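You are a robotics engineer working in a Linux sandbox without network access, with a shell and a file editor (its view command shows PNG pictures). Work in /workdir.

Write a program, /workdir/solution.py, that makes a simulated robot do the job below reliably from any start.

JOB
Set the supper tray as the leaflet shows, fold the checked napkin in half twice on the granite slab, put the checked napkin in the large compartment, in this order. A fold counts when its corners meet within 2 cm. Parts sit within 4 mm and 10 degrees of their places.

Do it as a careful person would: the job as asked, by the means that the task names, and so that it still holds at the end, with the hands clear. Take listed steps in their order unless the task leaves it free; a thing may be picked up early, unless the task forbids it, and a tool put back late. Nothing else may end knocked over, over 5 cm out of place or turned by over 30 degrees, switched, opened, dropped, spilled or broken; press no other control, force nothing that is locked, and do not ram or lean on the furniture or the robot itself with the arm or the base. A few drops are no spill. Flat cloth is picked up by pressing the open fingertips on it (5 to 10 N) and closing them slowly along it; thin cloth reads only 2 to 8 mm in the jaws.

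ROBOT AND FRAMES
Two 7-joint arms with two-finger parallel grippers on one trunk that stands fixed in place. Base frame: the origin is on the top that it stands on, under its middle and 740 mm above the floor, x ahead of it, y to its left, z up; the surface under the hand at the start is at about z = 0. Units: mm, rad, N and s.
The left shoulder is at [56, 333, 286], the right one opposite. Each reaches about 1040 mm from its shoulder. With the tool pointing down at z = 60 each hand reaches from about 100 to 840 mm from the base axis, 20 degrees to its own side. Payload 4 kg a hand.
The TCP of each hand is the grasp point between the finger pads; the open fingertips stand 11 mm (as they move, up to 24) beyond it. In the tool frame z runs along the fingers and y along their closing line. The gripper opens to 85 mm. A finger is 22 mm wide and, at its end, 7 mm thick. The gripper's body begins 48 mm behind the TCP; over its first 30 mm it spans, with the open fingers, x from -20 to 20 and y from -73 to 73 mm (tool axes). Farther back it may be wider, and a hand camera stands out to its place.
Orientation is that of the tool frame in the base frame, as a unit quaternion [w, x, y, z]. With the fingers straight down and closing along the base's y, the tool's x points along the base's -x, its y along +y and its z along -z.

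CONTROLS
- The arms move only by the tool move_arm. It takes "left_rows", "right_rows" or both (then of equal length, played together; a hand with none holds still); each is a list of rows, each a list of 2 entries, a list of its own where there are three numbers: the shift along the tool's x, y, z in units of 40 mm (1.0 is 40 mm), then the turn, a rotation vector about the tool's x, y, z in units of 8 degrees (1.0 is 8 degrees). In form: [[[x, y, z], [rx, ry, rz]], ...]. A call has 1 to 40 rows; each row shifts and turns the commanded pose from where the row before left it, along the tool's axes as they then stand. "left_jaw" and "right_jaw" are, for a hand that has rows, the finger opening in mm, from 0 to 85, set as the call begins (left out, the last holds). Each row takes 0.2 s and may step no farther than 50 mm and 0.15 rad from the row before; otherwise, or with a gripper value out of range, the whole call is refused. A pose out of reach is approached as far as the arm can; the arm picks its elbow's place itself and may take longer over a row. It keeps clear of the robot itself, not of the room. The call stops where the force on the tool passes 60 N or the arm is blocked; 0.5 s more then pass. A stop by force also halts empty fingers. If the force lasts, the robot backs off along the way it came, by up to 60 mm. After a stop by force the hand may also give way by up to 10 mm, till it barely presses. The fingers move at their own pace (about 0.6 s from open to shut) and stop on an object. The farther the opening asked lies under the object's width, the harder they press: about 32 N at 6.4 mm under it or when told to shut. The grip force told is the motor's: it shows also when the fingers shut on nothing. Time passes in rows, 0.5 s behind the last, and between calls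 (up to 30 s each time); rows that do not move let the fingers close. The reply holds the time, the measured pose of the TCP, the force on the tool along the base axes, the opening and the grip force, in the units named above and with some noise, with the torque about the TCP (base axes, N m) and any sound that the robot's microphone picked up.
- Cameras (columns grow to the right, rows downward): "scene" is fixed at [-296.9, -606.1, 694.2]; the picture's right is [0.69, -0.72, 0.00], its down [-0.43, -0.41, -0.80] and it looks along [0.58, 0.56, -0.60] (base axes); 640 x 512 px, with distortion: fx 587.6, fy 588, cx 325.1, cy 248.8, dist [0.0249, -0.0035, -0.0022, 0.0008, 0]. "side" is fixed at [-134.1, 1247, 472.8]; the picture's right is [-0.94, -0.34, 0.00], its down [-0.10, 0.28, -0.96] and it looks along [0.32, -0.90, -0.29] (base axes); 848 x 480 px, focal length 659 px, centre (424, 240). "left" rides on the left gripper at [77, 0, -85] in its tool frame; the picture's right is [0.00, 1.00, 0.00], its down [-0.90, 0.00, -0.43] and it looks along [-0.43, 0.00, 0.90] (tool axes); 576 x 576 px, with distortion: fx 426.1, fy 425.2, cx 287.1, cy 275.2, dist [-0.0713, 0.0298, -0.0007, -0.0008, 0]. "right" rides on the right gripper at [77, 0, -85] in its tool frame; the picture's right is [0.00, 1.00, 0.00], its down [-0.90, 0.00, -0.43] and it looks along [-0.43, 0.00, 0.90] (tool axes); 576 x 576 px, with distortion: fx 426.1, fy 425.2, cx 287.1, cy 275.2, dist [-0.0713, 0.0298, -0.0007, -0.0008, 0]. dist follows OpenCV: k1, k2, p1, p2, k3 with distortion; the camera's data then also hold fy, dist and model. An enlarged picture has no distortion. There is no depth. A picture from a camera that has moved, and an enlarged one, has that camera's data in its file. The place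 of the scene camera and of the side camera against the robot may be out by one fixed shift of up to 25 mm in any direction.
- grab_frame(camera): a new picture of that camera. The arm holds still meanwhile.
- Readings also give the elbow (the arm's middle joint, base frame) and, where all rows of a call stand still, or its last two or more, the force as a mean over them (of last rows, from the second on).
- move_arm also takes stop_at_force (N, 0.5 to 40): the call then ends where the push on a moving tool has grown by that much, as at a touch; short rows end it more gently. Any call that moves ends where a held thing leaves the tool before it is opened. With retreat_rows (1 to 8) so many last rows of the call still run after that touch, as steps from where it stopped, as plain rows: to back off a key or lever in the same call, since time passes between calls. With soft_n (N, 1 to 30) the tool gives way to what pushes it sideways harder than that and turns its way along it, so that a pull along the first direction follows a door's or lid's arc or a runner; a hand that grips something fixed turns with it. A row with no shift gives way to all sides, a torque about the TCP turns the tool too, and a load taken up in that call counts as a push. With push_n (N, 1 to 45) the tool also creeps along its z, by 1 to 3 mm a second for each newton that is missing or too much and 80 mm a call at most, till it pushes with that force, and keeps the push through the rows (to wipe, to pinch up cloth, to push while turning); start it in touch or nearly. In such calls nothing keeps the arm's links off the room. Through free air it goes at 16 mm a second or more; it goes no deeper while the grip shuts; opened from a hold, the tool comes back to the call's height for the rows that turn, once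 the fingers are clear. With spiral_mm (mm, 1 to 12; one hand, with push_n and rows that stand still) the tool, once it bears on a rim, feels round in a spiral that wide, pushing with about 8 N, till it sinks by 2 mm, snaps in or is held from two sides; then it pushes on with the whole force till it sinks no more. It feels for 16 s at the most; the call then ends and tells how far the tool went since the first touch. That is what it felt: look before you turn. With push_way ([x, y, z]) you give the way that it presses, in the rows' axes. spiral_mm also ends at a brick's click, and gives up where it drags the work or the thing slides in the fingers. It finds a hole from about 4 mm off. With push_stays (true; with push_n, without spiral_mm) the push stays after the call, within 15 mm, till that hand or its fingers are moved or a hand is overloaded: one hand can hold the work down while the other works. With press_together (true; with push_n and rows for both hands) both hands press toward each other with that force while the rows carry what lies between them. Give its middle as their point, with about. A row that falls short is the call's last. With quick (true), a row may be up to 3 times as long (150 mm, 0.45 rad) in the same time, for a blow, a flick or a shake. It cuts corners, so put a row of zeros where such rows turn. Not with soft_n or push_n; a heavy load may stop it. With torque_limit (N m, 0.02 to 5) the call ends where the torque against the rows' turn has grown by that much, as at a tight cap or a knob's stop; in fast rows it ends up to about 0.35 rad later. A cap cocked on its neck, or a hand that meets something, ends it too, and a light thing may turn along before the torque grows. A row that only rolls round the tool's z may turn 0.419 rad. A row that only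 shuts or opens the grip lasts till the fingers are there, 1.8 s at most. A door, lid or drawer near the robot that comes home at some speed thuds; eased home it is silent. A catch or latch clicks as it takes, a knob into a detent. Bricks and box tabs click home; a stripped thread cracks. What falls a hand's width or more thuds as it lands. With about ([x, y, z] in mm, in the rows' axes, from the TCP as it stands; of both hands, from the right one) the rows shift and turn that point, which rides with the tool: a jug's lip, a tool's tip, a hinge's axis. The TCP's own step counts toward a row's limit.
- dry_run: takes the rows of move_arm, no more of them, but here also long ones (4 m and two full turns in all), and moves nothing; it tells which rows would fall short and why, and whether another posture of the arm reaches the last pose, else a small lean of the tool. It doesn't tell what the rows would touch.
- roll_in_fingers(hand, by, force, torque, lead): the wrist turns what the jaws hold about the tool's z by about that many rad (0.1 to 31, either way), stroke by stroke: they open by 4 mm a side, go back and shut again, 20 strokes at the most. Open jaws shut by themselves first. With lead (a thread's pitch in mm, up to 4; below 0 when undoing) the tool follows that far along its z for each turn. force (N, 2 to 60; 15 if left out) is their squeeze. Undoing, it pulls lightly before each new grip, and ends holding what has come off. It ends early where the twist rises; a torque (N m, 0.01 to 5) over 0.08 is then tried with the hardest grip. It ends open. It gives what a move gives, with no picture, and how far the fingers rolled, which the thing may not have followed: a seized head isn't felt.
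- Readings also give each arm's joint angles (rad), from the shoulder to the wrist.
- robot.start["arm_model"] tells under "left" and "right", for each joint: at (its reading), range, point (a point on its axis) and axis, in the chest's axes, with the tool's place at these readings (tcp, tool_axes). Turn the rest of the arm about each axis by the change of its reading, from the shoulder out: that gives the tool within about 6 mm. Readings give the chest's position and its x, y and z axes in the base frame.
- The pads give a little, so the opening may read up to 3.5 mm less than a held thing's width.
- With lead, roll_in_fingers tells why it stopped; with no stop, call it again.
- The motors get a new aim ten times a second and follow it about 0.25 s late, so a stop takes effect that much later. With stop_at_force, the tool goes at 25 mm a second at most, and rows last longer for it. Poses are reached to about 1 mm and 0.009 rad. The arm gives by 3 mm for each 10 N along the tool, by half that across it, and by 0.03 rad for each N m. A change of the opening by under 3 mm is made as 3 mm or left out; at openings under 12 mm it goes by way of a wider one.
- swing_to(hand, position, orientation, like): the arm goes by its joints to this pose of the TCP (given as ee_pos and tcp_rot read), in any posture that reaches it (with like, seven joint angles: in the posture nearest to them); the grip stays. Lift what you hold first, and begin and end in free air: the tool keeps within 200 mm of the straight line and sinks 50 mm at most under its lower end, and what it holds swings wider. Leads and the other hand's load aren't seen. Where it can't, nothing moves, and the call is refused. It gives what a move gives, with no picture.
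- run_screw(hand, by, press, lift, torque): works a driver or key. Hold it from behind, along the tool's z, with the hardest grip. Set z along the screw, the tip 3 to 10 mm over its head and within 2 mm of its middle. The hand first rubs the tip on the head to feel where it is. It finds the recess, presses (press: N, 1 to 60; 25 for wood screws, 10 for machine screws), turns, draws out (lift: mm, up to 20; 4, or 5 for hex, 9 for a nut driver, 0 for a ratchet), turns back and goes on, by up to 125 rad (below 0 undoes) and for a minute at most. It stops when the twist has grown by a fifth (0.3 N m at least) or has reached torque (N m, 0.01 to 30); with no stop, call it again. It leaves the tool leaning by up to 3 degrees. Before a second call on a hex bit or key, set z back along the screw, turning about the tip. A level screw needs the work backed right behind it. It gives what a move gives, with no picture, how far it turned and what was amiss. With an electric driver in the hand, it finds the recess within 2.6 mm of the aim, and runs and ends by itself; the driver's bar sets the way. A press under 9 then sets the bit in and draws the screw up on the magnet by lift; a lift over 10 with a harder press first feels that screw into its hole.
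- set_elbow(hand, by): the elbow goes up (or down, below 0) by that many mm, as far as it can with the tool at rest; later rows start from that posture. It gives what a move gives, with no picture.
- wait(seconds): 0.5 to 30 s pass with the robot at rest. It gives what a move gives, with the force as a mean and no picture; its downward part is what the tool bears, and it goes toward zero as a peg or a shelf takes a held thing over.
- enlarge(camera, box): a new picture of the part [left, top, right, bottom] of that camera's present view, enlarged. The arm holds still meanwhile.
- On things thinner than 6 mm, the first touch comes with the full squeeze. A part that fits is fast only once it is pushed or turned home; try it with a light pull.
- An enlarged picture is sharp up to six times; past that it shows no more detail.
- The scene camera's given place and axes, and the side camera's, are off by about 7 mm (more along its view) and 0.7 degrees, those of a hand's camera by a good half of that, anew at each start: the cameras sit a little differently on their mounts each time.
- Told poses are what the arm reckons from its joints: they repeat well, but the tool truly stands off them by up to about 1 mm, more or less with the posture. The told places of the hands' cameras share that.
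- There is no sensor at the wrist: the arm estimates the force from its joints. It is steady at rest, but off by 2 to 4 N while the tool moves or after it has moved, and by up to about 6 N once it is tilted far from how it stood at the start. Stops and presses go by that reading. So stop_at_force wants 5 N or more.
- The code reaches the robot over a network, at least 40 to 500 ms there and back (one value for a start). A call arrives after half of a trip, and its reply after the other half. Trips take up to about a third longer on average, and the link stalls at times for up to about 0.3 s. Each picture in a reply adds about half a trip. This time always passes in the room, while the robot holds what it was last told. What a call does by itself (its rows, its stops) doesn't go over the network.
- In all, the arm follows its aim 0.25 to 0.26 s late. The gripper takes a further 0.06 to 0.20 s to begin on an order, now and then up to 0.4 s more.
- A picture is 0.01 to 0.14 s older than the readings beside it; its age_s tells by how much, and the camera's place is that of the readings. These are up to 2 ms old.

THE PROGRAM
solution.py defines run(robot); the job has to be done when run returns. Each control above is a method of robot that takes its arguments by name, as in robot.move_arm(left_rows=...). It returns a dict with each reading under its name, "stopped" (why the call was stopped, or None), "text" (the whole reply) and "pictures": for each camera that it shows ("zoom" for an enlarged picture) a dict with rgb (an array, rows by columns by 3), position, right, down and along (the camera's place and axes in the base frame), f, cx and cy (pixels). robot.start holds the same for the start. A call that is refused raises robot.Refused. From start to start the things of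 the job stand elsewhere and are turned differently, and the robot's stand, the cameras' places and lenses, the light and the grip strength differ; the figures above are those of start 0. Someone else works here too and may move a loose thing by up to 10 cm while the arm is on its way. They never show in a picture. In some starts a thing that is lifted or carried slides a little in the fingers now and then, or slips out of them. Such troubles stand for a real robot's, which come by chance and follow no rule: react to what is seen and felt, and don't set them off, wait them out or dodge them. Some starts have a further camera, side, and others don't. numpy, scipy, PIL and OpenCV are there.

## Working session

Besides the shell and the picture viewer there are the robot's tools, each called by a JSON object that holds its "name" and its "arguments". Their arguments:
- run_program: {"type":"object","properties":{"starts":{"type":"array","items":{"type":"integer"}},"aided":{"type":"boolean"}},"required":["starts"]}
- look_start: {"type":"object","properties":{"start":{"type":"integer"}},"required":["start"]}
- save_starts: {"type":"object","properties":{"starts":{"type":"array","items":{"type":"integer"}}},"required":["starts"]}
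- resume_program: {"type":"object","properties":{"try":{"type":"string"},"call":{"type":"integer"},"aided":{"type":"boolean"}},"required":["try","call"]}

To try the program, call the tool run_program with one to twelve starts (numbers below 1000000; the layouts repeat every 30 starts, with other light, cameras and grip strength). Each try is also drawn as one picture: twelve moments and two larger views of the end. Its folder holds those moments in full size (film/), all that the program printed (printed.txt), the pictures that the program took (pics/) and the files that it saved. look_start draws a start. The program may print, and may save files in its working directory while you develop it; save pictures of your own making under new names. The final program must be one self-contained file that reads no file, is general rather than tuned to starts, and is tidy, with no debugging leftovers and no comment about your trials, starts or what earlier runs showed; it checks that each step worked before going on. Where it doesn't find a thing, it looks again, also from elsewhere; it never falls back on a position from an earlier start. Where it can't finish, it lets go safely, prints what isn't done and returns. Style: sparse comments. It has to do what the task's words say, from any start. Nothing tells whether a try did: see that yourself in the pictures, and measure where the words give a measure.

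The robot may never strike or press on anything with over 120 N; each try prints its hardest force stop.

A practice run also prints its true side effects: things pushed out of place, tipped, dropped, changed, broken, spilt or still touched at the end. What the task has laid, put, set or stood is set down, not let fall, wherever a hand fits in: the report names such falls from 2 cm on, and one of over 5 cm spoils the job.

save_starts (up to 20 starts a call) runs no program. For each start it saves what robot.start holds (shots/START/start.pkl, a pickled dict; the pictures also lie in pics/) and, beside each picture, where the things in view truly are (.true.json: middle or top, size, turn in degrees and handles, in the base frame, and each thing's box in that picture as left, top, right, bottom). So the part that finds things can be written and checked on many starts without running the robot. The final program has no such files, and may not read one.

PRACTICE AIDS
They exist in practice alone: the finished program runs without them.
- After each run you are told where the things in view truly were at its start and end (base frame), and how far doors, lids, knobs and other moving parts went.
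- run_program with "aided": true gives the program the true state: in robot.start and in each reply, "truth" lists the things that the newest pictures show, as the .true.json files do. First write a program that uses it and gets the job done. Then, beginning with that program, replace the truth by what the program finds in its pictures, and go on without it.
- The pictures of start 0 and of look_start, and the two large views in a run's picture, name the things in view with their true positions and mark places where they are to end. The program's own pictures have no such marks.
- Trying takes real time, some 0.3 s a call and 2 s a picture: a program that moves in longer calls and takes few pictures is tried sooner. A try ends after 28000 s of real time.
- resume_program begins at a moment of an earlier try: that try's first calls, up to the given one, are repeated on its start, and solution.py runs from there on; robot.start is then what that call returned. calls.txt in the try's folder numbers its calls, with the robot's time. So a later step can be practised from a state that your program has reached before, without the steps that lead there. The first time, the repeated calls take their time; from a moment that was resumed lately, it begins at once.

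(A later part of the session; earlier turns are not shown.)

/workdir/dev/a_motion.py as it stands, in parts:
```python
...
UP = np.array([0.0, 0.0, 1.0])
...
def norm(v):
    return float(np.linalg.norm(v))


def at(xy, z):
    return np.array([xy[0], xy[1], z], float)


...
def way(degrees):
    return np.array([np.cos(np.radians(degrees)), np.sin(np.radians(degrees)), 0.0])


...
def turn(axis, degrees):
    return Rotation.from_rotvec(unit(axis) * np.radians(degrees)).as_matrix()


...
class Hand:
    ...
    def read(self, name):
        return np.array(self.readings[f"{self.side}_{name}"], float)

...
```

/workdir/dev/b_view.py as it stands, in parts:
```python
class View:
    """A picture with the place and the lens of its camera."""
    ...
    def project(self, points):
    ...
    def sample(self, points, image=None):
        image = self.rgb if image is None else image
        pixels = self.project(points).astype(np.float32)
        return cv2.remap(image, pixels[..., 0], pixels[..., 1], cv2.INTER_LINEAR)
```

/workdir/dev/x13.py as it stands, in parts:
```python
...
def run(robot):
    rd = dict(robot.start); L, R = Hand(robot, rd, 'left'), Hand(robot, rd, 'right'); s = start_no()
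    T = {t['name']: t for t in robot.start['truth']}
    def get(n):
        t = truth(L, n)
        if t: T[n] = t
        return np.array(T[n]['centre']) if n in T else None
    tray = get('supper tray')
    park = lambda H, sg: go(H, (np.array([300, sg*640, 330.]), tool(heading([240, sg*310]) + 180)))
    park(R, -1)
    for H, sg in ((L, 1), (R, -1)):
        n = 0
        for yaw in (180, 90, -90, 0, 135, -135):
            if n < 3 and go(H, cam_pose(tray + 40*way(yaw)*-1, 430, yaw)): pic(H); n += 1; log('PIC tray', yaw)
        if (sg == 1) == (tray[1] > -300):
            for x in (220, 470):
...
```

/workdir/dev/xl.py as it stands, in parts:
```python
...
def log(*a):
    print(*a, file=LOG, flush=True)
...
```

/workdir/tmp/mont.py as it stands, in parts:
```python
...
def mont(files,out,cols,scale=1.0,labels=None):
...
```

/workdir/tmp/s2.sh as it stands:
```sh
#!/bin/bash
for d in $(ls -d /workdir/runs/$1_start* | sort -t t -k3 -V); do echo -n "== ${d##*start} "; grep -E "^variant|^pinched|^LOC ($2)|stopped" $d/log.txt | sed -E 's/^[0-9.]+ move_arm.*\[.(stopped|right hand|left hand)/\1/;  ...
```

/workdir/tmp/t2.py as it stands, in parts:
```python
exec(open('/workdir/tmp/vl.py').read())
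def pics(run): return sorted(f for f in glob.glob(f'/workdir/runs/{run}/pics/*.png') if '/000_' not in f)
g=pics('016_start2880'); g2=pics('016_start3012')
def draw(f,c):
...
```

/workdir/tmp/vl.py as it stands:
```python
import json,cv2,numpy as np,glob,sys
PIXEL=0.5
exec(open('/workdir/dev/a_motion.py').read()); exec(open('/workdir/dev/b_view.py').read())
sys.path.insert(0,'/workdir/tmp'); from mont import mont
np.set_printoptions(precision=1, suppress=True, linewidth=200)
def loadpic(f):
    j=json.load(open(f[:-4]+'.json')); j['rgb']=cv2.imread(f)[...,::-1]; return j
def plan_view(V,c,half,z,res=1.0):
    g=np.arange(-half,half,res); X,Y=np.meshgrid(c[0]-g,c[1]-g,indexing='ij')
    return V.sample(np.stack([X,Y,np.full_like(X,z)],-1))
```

View /workdir/tmp/m1.png

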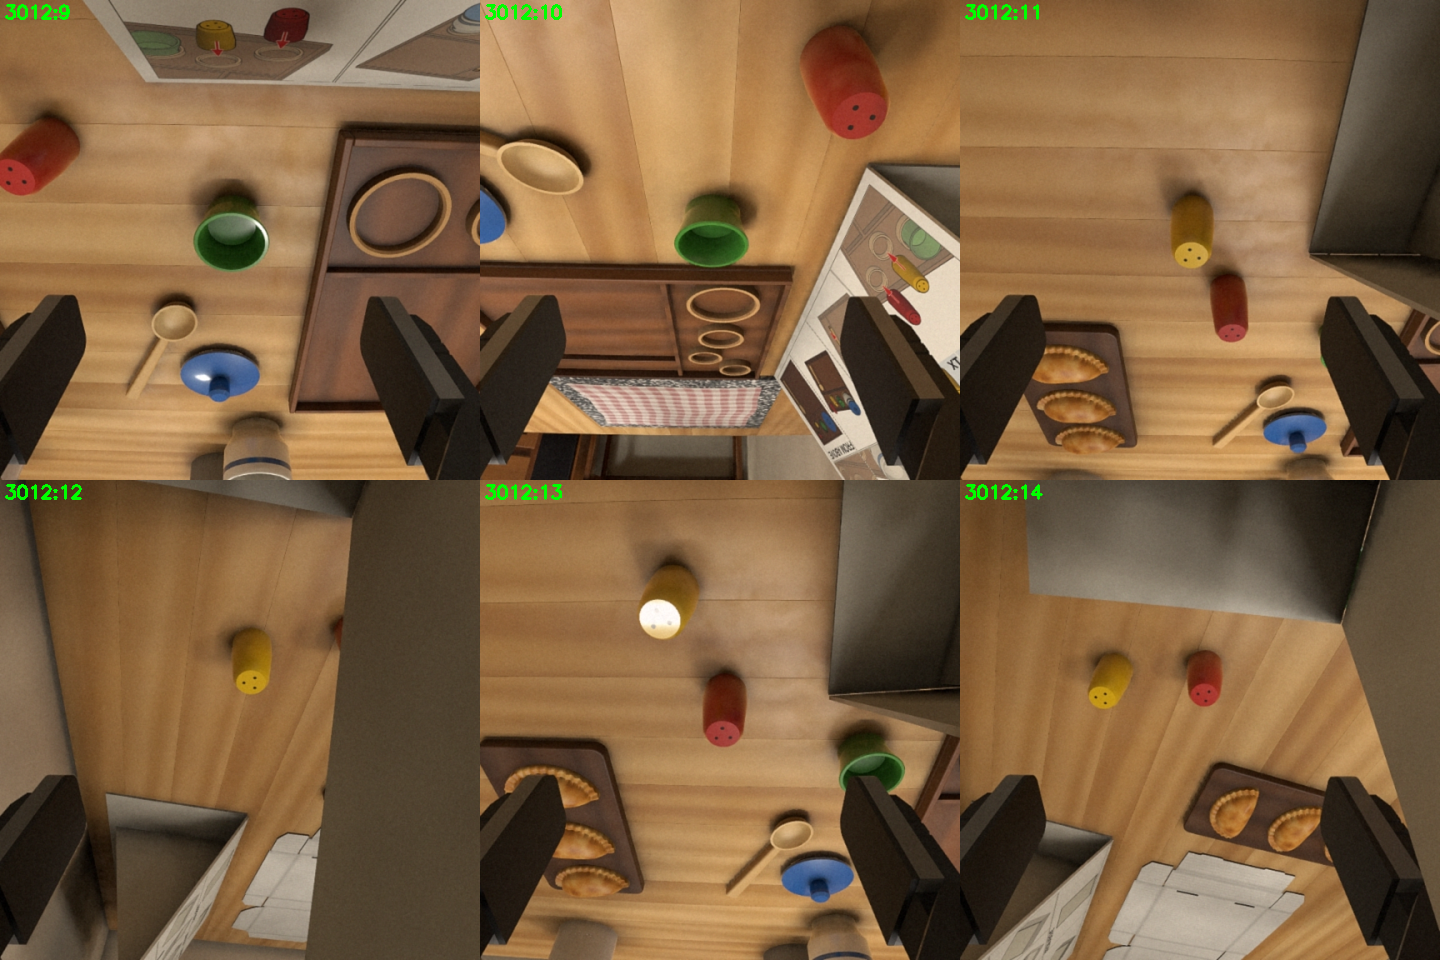

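```bash
cd /workdir; cat > tmp/vl2.py <<'E'
exec(open('/workdir/tmp/vl.py').read())
import re, copy
def pics(run): return sorted(f for f in glob.glob(f'/workdir/runs/{run}/pics/*.png') if '/000_' not in f and 'zoom' not in f)
def tagged(run):
    tags=[l.split()[1:] for l in open(f'/workdir/runs/{run}/log.txt') if l.startswith('PIC')]
    g=pics(run)
    if run.endswith('2880'): g=g[:17]+g[18:]
    return [(' '.join(t),f,'left' if 'left' in f else 'right') for t,f in zip(tags,g)]
def things(layout):
    T={}
    for f in glob.glob(f'/workdir/shots/{layout%30}/pics/*.true.json'):
        for t in json.load(open(f))['things']: T[t['name']]=t
    return T
def mounted(V,m):
    W=copy.copy(V); W.position=V.position+V.axes@m[:3]; W.axes=V.axes@Rotation.from_rotvec(np.radians(m[3:])).as_matrix(); return W
def edge_offsets(image,pixels,normals,reach):
    steps=np.arange(-reach-2,reach+2.01,0.5)
    line=(pixels[:,None]+steps[None,:,None]*normals[:,None]).astype(np.float32)
    prof=cv2.remap(image,line[...,0],line[...,1],cv2.INTER_LINEAR,borderValue=np.nan)
    fall=-ndimage.gaussian_filter1d(prof,1.5,order=1,axis=1,mode='nearest')*2
    ok=np.isfinite(fall).all(1); fall=np.nan_to_num(fall)
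    k=np.argmax((fall*(1-0.4*(steps/(reach+1))**2))[:,3:-3],1)+3; i=np.arange(len(k))
    a,b,c=fall[i,k-1],fall[i,k],fall[i,k+1]
    return steps[k]+0.5*np.clip(0.5*(a-c)/np.minimum(a-2*b+c,-1e-6),-1,1), b*ok
def grey(V):
    g=cv2.GaussianBlur(V.rgb.astype(np.float32)[...,1],(0,0),0.6)
    return g/np.percentile(g[:380],70)
FING=np.zeros((576,576),np.uint8)
cv2.fillPoly(FING,[np.array([[0,430],[100,325],[175,325],[180,420],[130,520],[446,520],[396,420],[401,325],[476,325],[576,430],[576,576],[0,576]])],1)
E
cat > tmp/t3.py <<'E'
exec(open('/workdir/tmp/vl2.py').read())
runs=['016_start2880','016_start2911','016_start2943','016_start2977']
data=[]; keys=[]
for r in runs:
    for tag,f,side in tagged(r):
        if tag.startswith('tray') or tag.startswith('parts') or 'cover' in tag or 'relish' in tag:
            V=View(loadpic(f)); im=grey(V); im[FING>0]=np.nan
            if (r,side) not in keys: keys.append((r,side))
            data.append((runs.index(r),keys.index((r,side)),V,im,f))
# model: half x, half y, wall z, ring z, ring width, 4x(X,Y,Rout)
M0=np.array([165,140,18,14,4.5, 105,86,36, 105,3,26.5, 85,-60,22, 126,-106,22.])
def model(M):
    P=[];N=[];S=[]
    for sg in (1,-1):
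        for t in np.linspace(-.95,.95,30):
            P+=[[sg*M[0],t*M[1],M[2]],[t*M[0],sg*M[1],M[2]]]; N+=[[sg,0,0],[0,sg,0]]; S+=[-1,-1]
    for X,Y,R in M[5:].reshape(4,3):
        for a in np.arange(0,360,10):
            n=way(a); P+=[at((X,Y),M[3])+R*n, at((X,Y),M[3])+(R-M[4])*n]; N+=[n,-n]; S+=[1,1]
    return np.array(P,float),np.array(N,float),np.array(S)
T0=np.array([list(things(int(r.split('start')[1]))['supper tray']['centre'][:2])+[-1.] for r in runs])
x=np.r_[M0,T0.ravel(),np.zeros(6*len(keys))]; nm=len(M0); nt=T0.size
def split(x): return x[:nm],x[nm:nm+nt].reshape(-1,3),x[nm+nt:].reshape(-1,6)
for reach in (12,8,5,3,2,2):
    M,T,C=split(x); P,N,S=model(M); obs=[]
    for ri,ki,V,im,f in data:
        W=mounted(V,C[ki]); R=turn(UP,T[ri,2]); p=P@R.T+at(T[ri],0); n=N@R.T
        px=W.project(p); tn=W.project(p+np.cross(UP,n))-px; nn=np.stack([tn[:,1],-tn[:,0]],1); nn/=np.linalg.norm(nn,axis=1,keepdims=True)
        nn*=np.sign(((W.project(p+n)-px)*nn).sum(1))[:,None]
        off,st=edge_offsets(im,px,nn*S[:,None],reach)
        use=(st>0.04)&(((p-W.position)*n).sum(1)>0)&(np.linalg.norm(p-W.position,axis=1)<600)
        obs.append((np.where(use)[0],(px+off[:,None]*nn*S[:,None])[use],nn[use]))
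    def res(x,detail=False):
        M,T,C=split(x); P,N,S=model(M); out=[]
        for (ri,ki,V,im,f),(i,t,nn) in zip(data,obs):
            out.append(((mounted(V,C[ki]).project(P[i]@turn(UP,T[ri,2]).T+at(T[ri],0))-t)*nn).sum(1))
        if detail: return out
        return np.r_[np.concatenate(out),(C/[3,3,3,.3,.3,.3]).ravel(),(M[:3]-M0[:3])*1]
    x=least_squares(res,x,loss='soft_l1' if reach>5 else 'cauchy',f_scale=reach/4).x
    print(reach,np.median(np.abs(res(x))).round(2))
np.set_printoptions(precision=2)
M,T,C=split(x); print(M[:5]); print(M[5:].reshape(4,3)); print(T-T0)
for k,c in zip(keys,C): print(k,c)
print([(round(float(np.median(np.abs(r))),2),len(r)) for r in res(x,True) if len(r)])
import pickle; pickle.dump({k:c for k,c in zip(keys,C)},open('tmp/mounts.pkl','wb')); pickle.dump(dict(zip(runs,T)),open('tmp/trays.pkl','wb'))
E
time python3 tmp/t3.py
```

```text
12 0.54
8 0.37
5 0.29
3 0.26
2 0.25
2 0.25
[159.83 137.56  16.66  15.75   4.01]
[[ 105.12   90.7    36.33]
 [ 105.15    7.75   26.87]
 [  86.17  -55.25   22.34]
 [ 128.16 -102.23   22.4 ]]
[[-1.06 -3.09  0.1 ]
 [ 0.4  -2.99  0.13]
 [-0.15 -2.26  0.18]
 [ 0.08 -3.35  0.08]]
('016_start2880', 'left') [-3.52 -0.51 -6.56 -0.11  0.11 -0.05]
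('016_start2880', 'right') [ 2.93  3.28  5.13 -0.01 -0.16 -0.09]
('016_start2911', 'right') [-1.85  2.63  3.45  0.78 -0.17  0.24]
('016_start2943', 'left') [ 3.67 -3.18  0.22  0.36 -0.41  0.07]
('016_start2943', 'right') [ 0.43 -1.63  0.15  0.21  0.01 -0.16]
('016_start2977', 'left') [ 1.61 -1.69  5.43  0.23  0.12 -0.33]
('016_start2977', 'right') [ 4.11  3.72  0.58 -0.1  -0.51 -0.04]
[(0.18, 240), (0.14, 211), (0.2, 187), (0.18, 78), (0.14, 81), (0.28, 81), (0.54, 106), (0.22, 58), (0.27, 68), (0.17, 237), (0.34, 201), (0.19, 233), (0.11, 236), (0.17, 208), (0.14, 180), (0.36, 76), (0.16, 74), (0.16, 16), (0.33, 39), (0.3, 29), (0.39, 47), (0.49, 236), (0.34, 203), (0.14, 226), (0.29, 76), (0.35, 77), (0.8, 9), (0.4, 24), (0.2, 52), (0.4, 74), (0.24, 236), (0.27, 203), (0.31, 194), (0.3, 238), (0.2, 201), (0.19, 196), (0.56, 32), (0.25, 78), (1.06, 41), (0.57, 48), (0.76, 40), (0.17, 47), (0.59, 236), (1.16, 188), (0.19, 241)]
real	0m25.753s
user	0m30.494s
sys	0m0.277s
```

```bash
cd /workdir; cat > tmp/t4.py <<'E'
exec(open('/workdir/tmp/vl2.py').read())
import pickle; C=pickle.load(open('tmp/mounts.pkl','rb'))
ims=[]
for r,k in (('016_start2880',0),('016_start2943',1)):
    tag,f,side=tagged(r)[k]; V=mounted(View(loadpic(f)),C[(r,side)]); c=things(int(r.split('start')[1]))['supper tray']['centre']
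    g=np.arange(-180,180,0.4); X,Y=np.meshgrid(-g,-g,indexing='ij'); P=np.stack([X,Y,np.full_like(X,17)],-1)@turn(UP,-0.9).T+at(c,0)
    im=np.ascontiguousarray(V.sample(P)[...,::-1])
    for x in (-165,165):
        for y in (-140,0,140): cv2.drawMarker(im,(int((180-y)/.4),int((180-x)/.4)),(0,255,0),0,12)
    ims.append(im)
mont(ims,'tmp/m1.png',2,1.0)
E
python3 tmp/t4.py
```

```text
(no output)
```

View /workdir/tmp/m1.png

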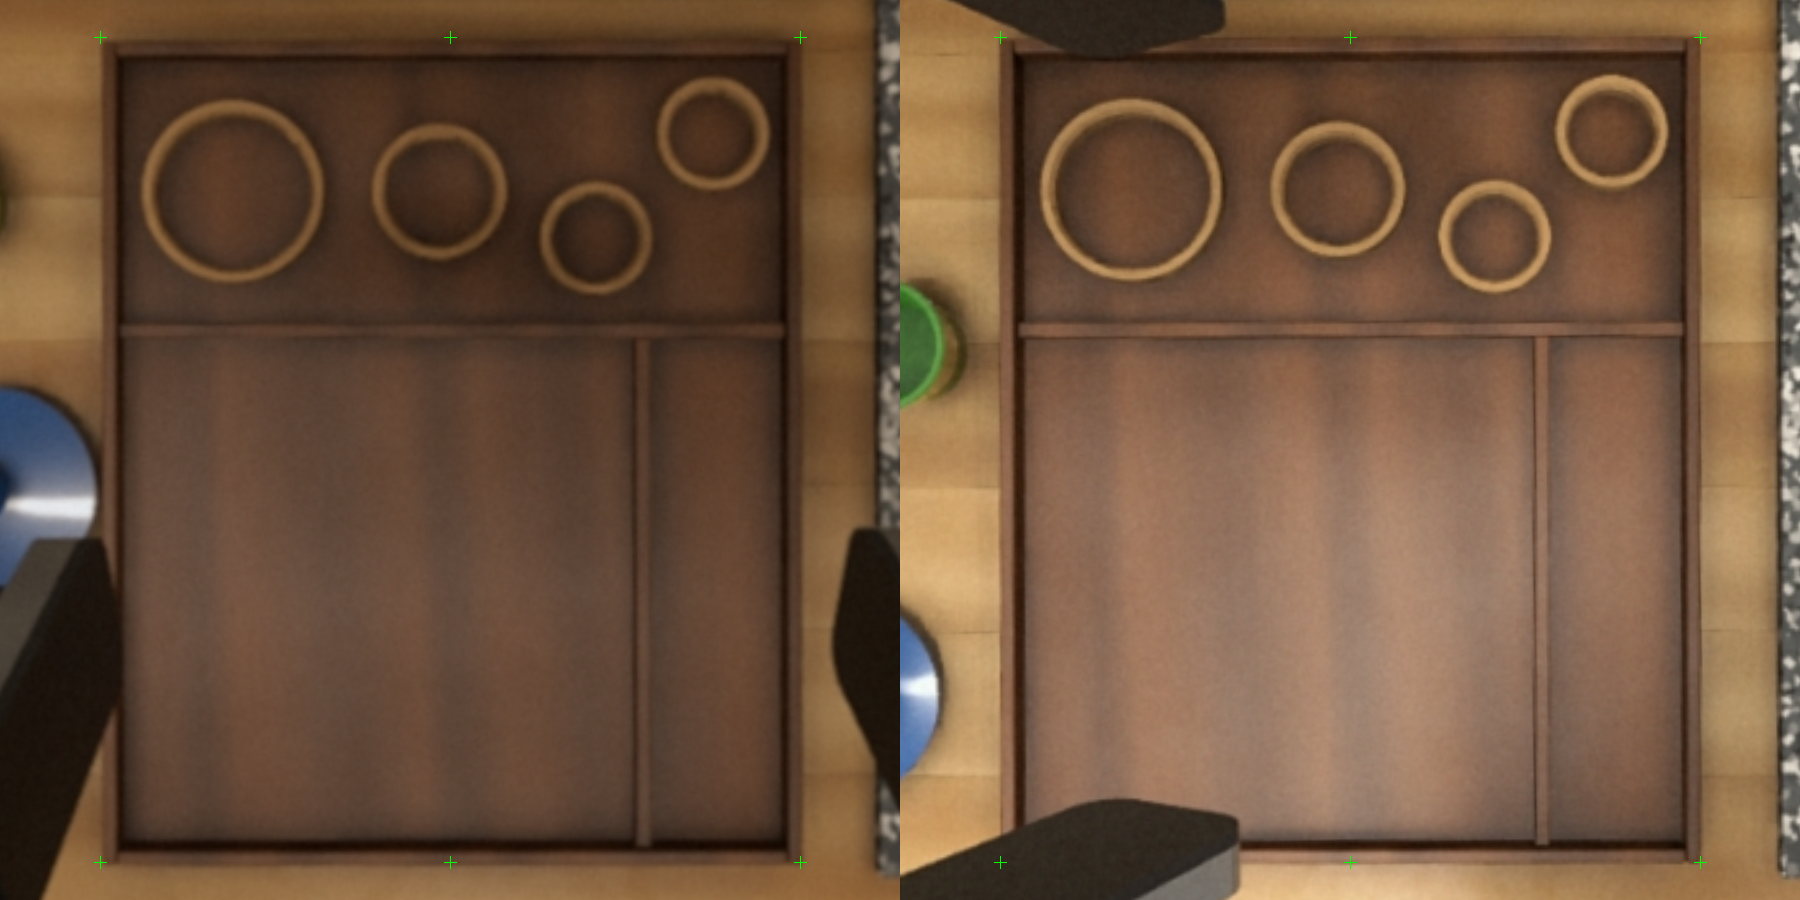

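```bash
cd /workdir; cat >> tmp/vl2.py <<'E'
def grey(V):
    c=cv2.GaussianBlur(V.rgb.astype(np.float32),(0,0),0.6)
    g=c[...,1]-0.8*c[...,2]
    return g/np.percentile(c[:380,:,1],70)*2
E
sed -i 's/(M\[:3\]-M0\[:3\])\*1\]/(M[:3]-M0[:3])*[30,30,100]]/; s/for reach in (12,8,5,3,2,2)/for reach in (12,8,5,3,3,2,2)/' tmp/t3.py; time python3 tmp/t3.py
```

```text
12 0.55
8 0.4
5 0.3
3 0.28
3 0.28
2 0.27
2 0.27
[165.27 140.    18.    16.28   4.32]
[[ 104.76   87.92   36.43]
 [ 104.67    4.96   26.95]
 [  85.64  -58.02   22.43]
 [ 127.6  -105.03   22.51]]
[[-0.54 -0.36  0.17]
 [ 0.88 -0.29  0.19]
 [ 0.48  0.48  0.23]
 [ 0.54 -0.66  0.14]]
('016_start2880', 'left') [-3.52 -0.15 -7.28 -0.07  0.11 -0.06]
('016_start2880', 'right') [ 3.36  2.93  4.27 -0.05 -0.22 -0.1 ]
('016_start2911', 'right') [-2.02  4.04  3.    0.95 -0.14  0.21]
('016_start2943', 'left') [ 3.49 -2.47 -0.56  0.45 -0.4   0.08]
('016_start2943', 'right') [ 0.53 -1.35 -0.82  0.25 -0.01 -0.2 ]
('016_start2977', 'left') [ 1.82 -0.62  4.7   0.36  0.09 -0.35]
('016_start2977', 'right') [ 3.5   4.21  0.07 -0.02 -0.44  0.04]
[(0.19, 238), (0.12, 204), (0.2, 175), (0.28, 78), (0.24, 81), (0.22, 82), (0.44, 107), (0.36, 57), (0.74, 56), (0.18, 235), (0.3, 195), (0.21, 226), (0.14, 236), (0.25, 206), (0.21, 180), (0.53, 78), (0.29, 75), (0.68, 17), (0.29, 35), (0.32, 30), (0.21, 47), (0.55, 232), (0.36, 202), (0.15, 222), (0.46, 78), (0.53, 77), (0.13, 8), (0.48, 24), (0.3, 54), (0.22, 73), (0.18, 234), (0.23, 200), (0.27, 190), (0.31, 234), (0.19, 201), (0.18, 189), (0.37, 32), (0.29, 75), (0.79, 41), (0.62, 41), (0.36, 40), (0.17, 45), (0.45, 231), (1.11, 181), (0.24, 229)]
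real	0m26.959s
user	0m33.497s
sys	0m0.153s
```

```bash
cd /workdir; cat > tmp/t5.py <<'E'
exec(open('/workdir/tmp/vl2.py').read())
import pickle; C=pickle.load(open('tmp/mounts.pkl','rb'))
ims=[]
for r,k in (('016_start2880',-3),('016_start2943',-2)):
    tag,f,side=tagged(r)[k]; V=mounted(View(loadpic(f)),C[(r,side)]); T=things(int(r.split('start')[1])); c=T['granite slab']['top']
    im=np.ascontiguousarray(plan_view(V,c,200,9.5,0.45)[...,::-1])
    K=np.array(T['checked napkin']['own_corners'])
    cv2.polylines(im,[np.array([[(c[1]+200-k[1])/.45,(c[0]+200-k[0])/.45] for k in K]).astype(np.int32)],True,(0,255,0),1)
    ims.append(im)
mont(ims,'tmp/m1.png',2,1.0)
E
python3 tmp/t5.py
```

```text
(no output)
```

View /workdir/tmp/m1.png

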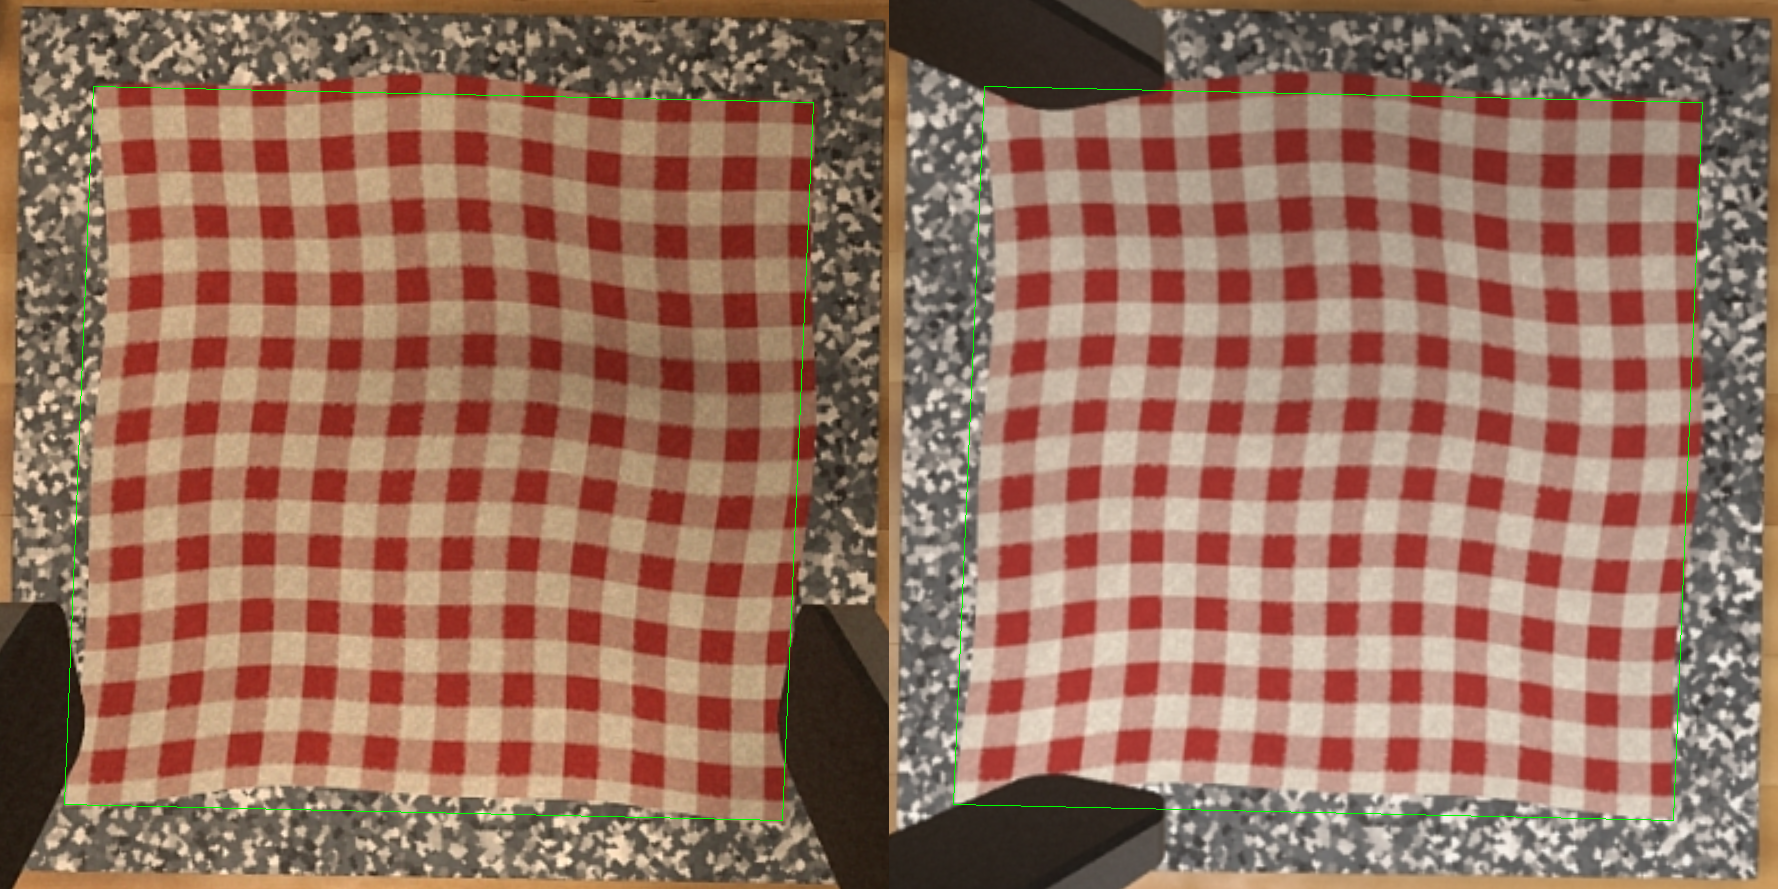

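```bash
cd /workdir; sed -n 1,69p dev/x10.py | cut -c1-220 | tail -45; bash tmp/s2.sh 013 "one|two|miss"
```

```text
    end = at(K3, 0) + (a + du)*F.u + (dv - m)*F.v
    W = track(path(end), fl, z)
    H.move(W[4:], step=25); pic(H); F.note('held')
    release(H)
    return True
def transport(H, g, w, goal, w2, jaw, inset, z):
    m = inset + jaw/2; ell = 165 - m; g = at(g, 0) + inset*w; hd = heading(w); hd2 = heading(w2)
    e = at(goal, 0) - (82 - m)*w2
    up = [(g, 0, hd, 0), (g + 10*w, 40, hd, 0), (g + 40*w, 100, hd, 0), (g + 70*w, 175, hd, 0)]
    down = [(e + (ell - 5)*w2, 175, hd2, 0), (e + (ell - 12)*w2, ell + 5, hd2, 0), (e + ell*0.55*w2, ell*0.72, hd2, 0), (e + ell*0.2*w2, ell*0.4, hd2, 0), (e, 14, hd2, 0), (e, 6, hd2, 0)]
    fl = (90, -90)[best(H, [(0, track(up + down, f, z)) for f in (90, -90)])]
    W = track(up + down, fl, z)
    goto(H, W, jaw=jaw, safe=130)
    pinch(H, g, W[0][1], jaw, 8, z)
    H.move(W[1:4], step=25); spread(H, 'lifted')
    zoom_at(H, 'scene', H.pose[0] - 80*UP, 400)
    H.move(W[4:5], step=30); H.stay(3)
    H.move(W[5:], step=20)
    release(H, 30)
P1 = [(36, 24), (44, 26), (30, 20), (50, 29), (36, 18), (44, 13)]
def run(robot):
    H = Hand(robot, dict(robot.start), 'right'); s = start_no(); i = (s//30) % 12
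    NL, NR, FR, FL = C = np.array([[209, -634, 9], [202, -958, 9], [525, -972, 9], [532, -648, 9.]]); mid = C.mean(0)
    jaw, inset = P1[i % 6]; a = (75, 82)[i // 6]
    a2, phi2 = [(35, 0), (55, 10), (81, 0)][i % 3]; jaw2, in2 = [(44, 28), (56, 34)][(i // 3) % 2]
    log('variant', jaw, inset, a, '|', a2, phi2, jaw2, in2)
    F = Frame(H, NR, FR, np.cross(UP, unit(FR-NR)), [1, 2, 0, 3])
    if not fold(H, F, 323, a, jaw, inset, 24, 20, 2, -15, 0, 0, target=lambda: own(H)[0]): return
    overview(H, mid, 'one'); K1, K2, K3, K4 = F.note('one')
    K1, K2, K3, K4 = K2, K1, K4, K3
    v = unit(at(K4-K3, 0)); u = -np.cross(v, UP)
    base = at(K3, 0) + max(0, (K1-K3) @ v)*v + max(0, (K1-K3) @ u)*u
    F2 = Frame(H, base, base + u, v, [2, 3, 1, 0])
    if not fold(H, F2, 323, a2, jaw2, in2, phi2, 25, 1, 0, ((base - K3) @ u)*0.5, -((base - K3) @ v)*0.5, z=10.5, target=lambda: (own(H)[1] + own(H)[0])/2): return
    overview(H, mid + [-40, 80, 0], 'two'); F2.note('two'); spread(H, 'two')
    c = at(own(H).mean(0), 0); comp = np.array([311, -404, 6.])
    T = i % 4
    if T == 0: g, w = c - 165*v + 82*u, v
    if T == 1: g, w = c - 82*v + 165*u, -u
    if T == 2: g, w = c - 82*v, u
    if T == 3: g, w = c - 55*v, u
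    w2 = way(np.round(heading(w)/90)*90 - 1)
    log('variant T', T)
    transport(H, g, w, comp, w2, 50, 30, 12)
    overview(H, comp + [60, 0, 0], 'end'); spread(H, 'end')
== 1801 variant 36 24 75 | 35 0 44 28;pinched 1.9;one 33.0 0.51 K1-K3 [ 62 -92] K2-K4 [ -31 -118];pinched 4.1;two 43.0 0.24 K1-K3 [ 14 -11] K2-K4 [ 10 -146];two spread 149 top 43.0 open 0.24 ;variant T 0;pinched 0.0;
== 1831 variant 44 26 75 | 55 10 44 28;pinched 2.0;one 34.0 0.51 K1-K3 [ 56 -105] K2-K4 [ -43 -146];pinched 0.0;missed;
== 1861 variant 30 20 75 | 81 0 44 28;pinched 1.7;one 39.0 0.47 K1-K3 [ 37 -76] K2-K4 [ -9 -125];pinched 0.0;missed;
== 1891 variant 50 29 75 | 35 0 56 34;pinched 6.6;stopped in row 6 (right hand): the held thing left the tool; the comma;one 20.0 1.0 K1-K3 [ 26 -321] K2-K4 [ 1 -323];
== 1921 variant 36 18 75 | 55 10 56 34;pinched 2.0;one 26.0 0.53 K1-K3 [ 2 -9] K2-K4 [-11 9];pinched 8.8;two 58.0 0.26 K1-K3 [-13 -76] K2-K4 [ 5 -93];two spread 93 top 58.0 open 0.26 ;variant T 0;pinched 0.0;
== 1951 variant 44 13 75 | 81 0 56 34;pinched 2.1;one 38.0 0.51 K1-K3 [ 3 -12] K2-K4 [ -5 -23];pinched 3.5;two 57.0 0.28 K1-K3 [ 11 -91] K2-K4 [ 38 -160];two spread 166 top 57.0 open 0.28 ;variant T 1;pinched 5.6;
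== 1981 variant 36 24 82 | 35 0 44 28;pinched 6.4;one 34.0 0.49 K1-K3 [ 29 -96] K2-K4 [-20 -77];pinched 2.8;two 49.0 0.27 K1-K3 [ 30 -96] K2-K4 [ 94 -181];two spread 204 top 49.0 open 0.27 ;variant T 2;pinched 2.0;
== 2011 variant 44 26 82 | 55 10 44 28;pinched 2.1;one 27.0 0.51 K1-K3 [ 22 -86] K2-K4 [ -38 -149];pinched 0.0;missed;
== 2041 variant 30 20 82 | 81 0 44 28;pinched 3.1;one 38.0 0.51 K1-K3 [27 -6] K2-K4 [ -8 -84];pinched 0.0;missed;
== 2071 variant 50 29 82 | 35 0 56 34;pinched 6.0;one 34.0 0.53 K1-K3 [ 45 -128] K2-K4 [ -16 -120];pinched 3.2;two 54.0 0.28 K1-K3 [-11 -73] K2-K4 [ 35 -184];two spread 187 top 54.0 open 0.28 ;variant T 1;pinched 0.0;
== 2101 variant 36 18 82 | 55 10 56 34;pinched 1.9;one 26.0 0.54 K1-K3 [ 2 -10] K2-K4 [-9 9];pinched 10.9;two 40.0 0.33 K1-K3 [-10 -66] K2-K4 [ 8 -246];two spread 246 top 40.0 open 0.33 ;variant T 2;pinched 4.5;
== 2131 variant 44 13 82 | 81 0 56 34;pinched 2.0;one 34.0 0.51 K1-K3 [ 66 -83] K2-K4 [ -7 -11];pinched 3.1;two 45.0 0.28 K1-K3 [-24 19] K2-K4 [ 53 -142];two spread 153 top 45.0 open 0.28 ;variant T 3;pinched 4.7;
```

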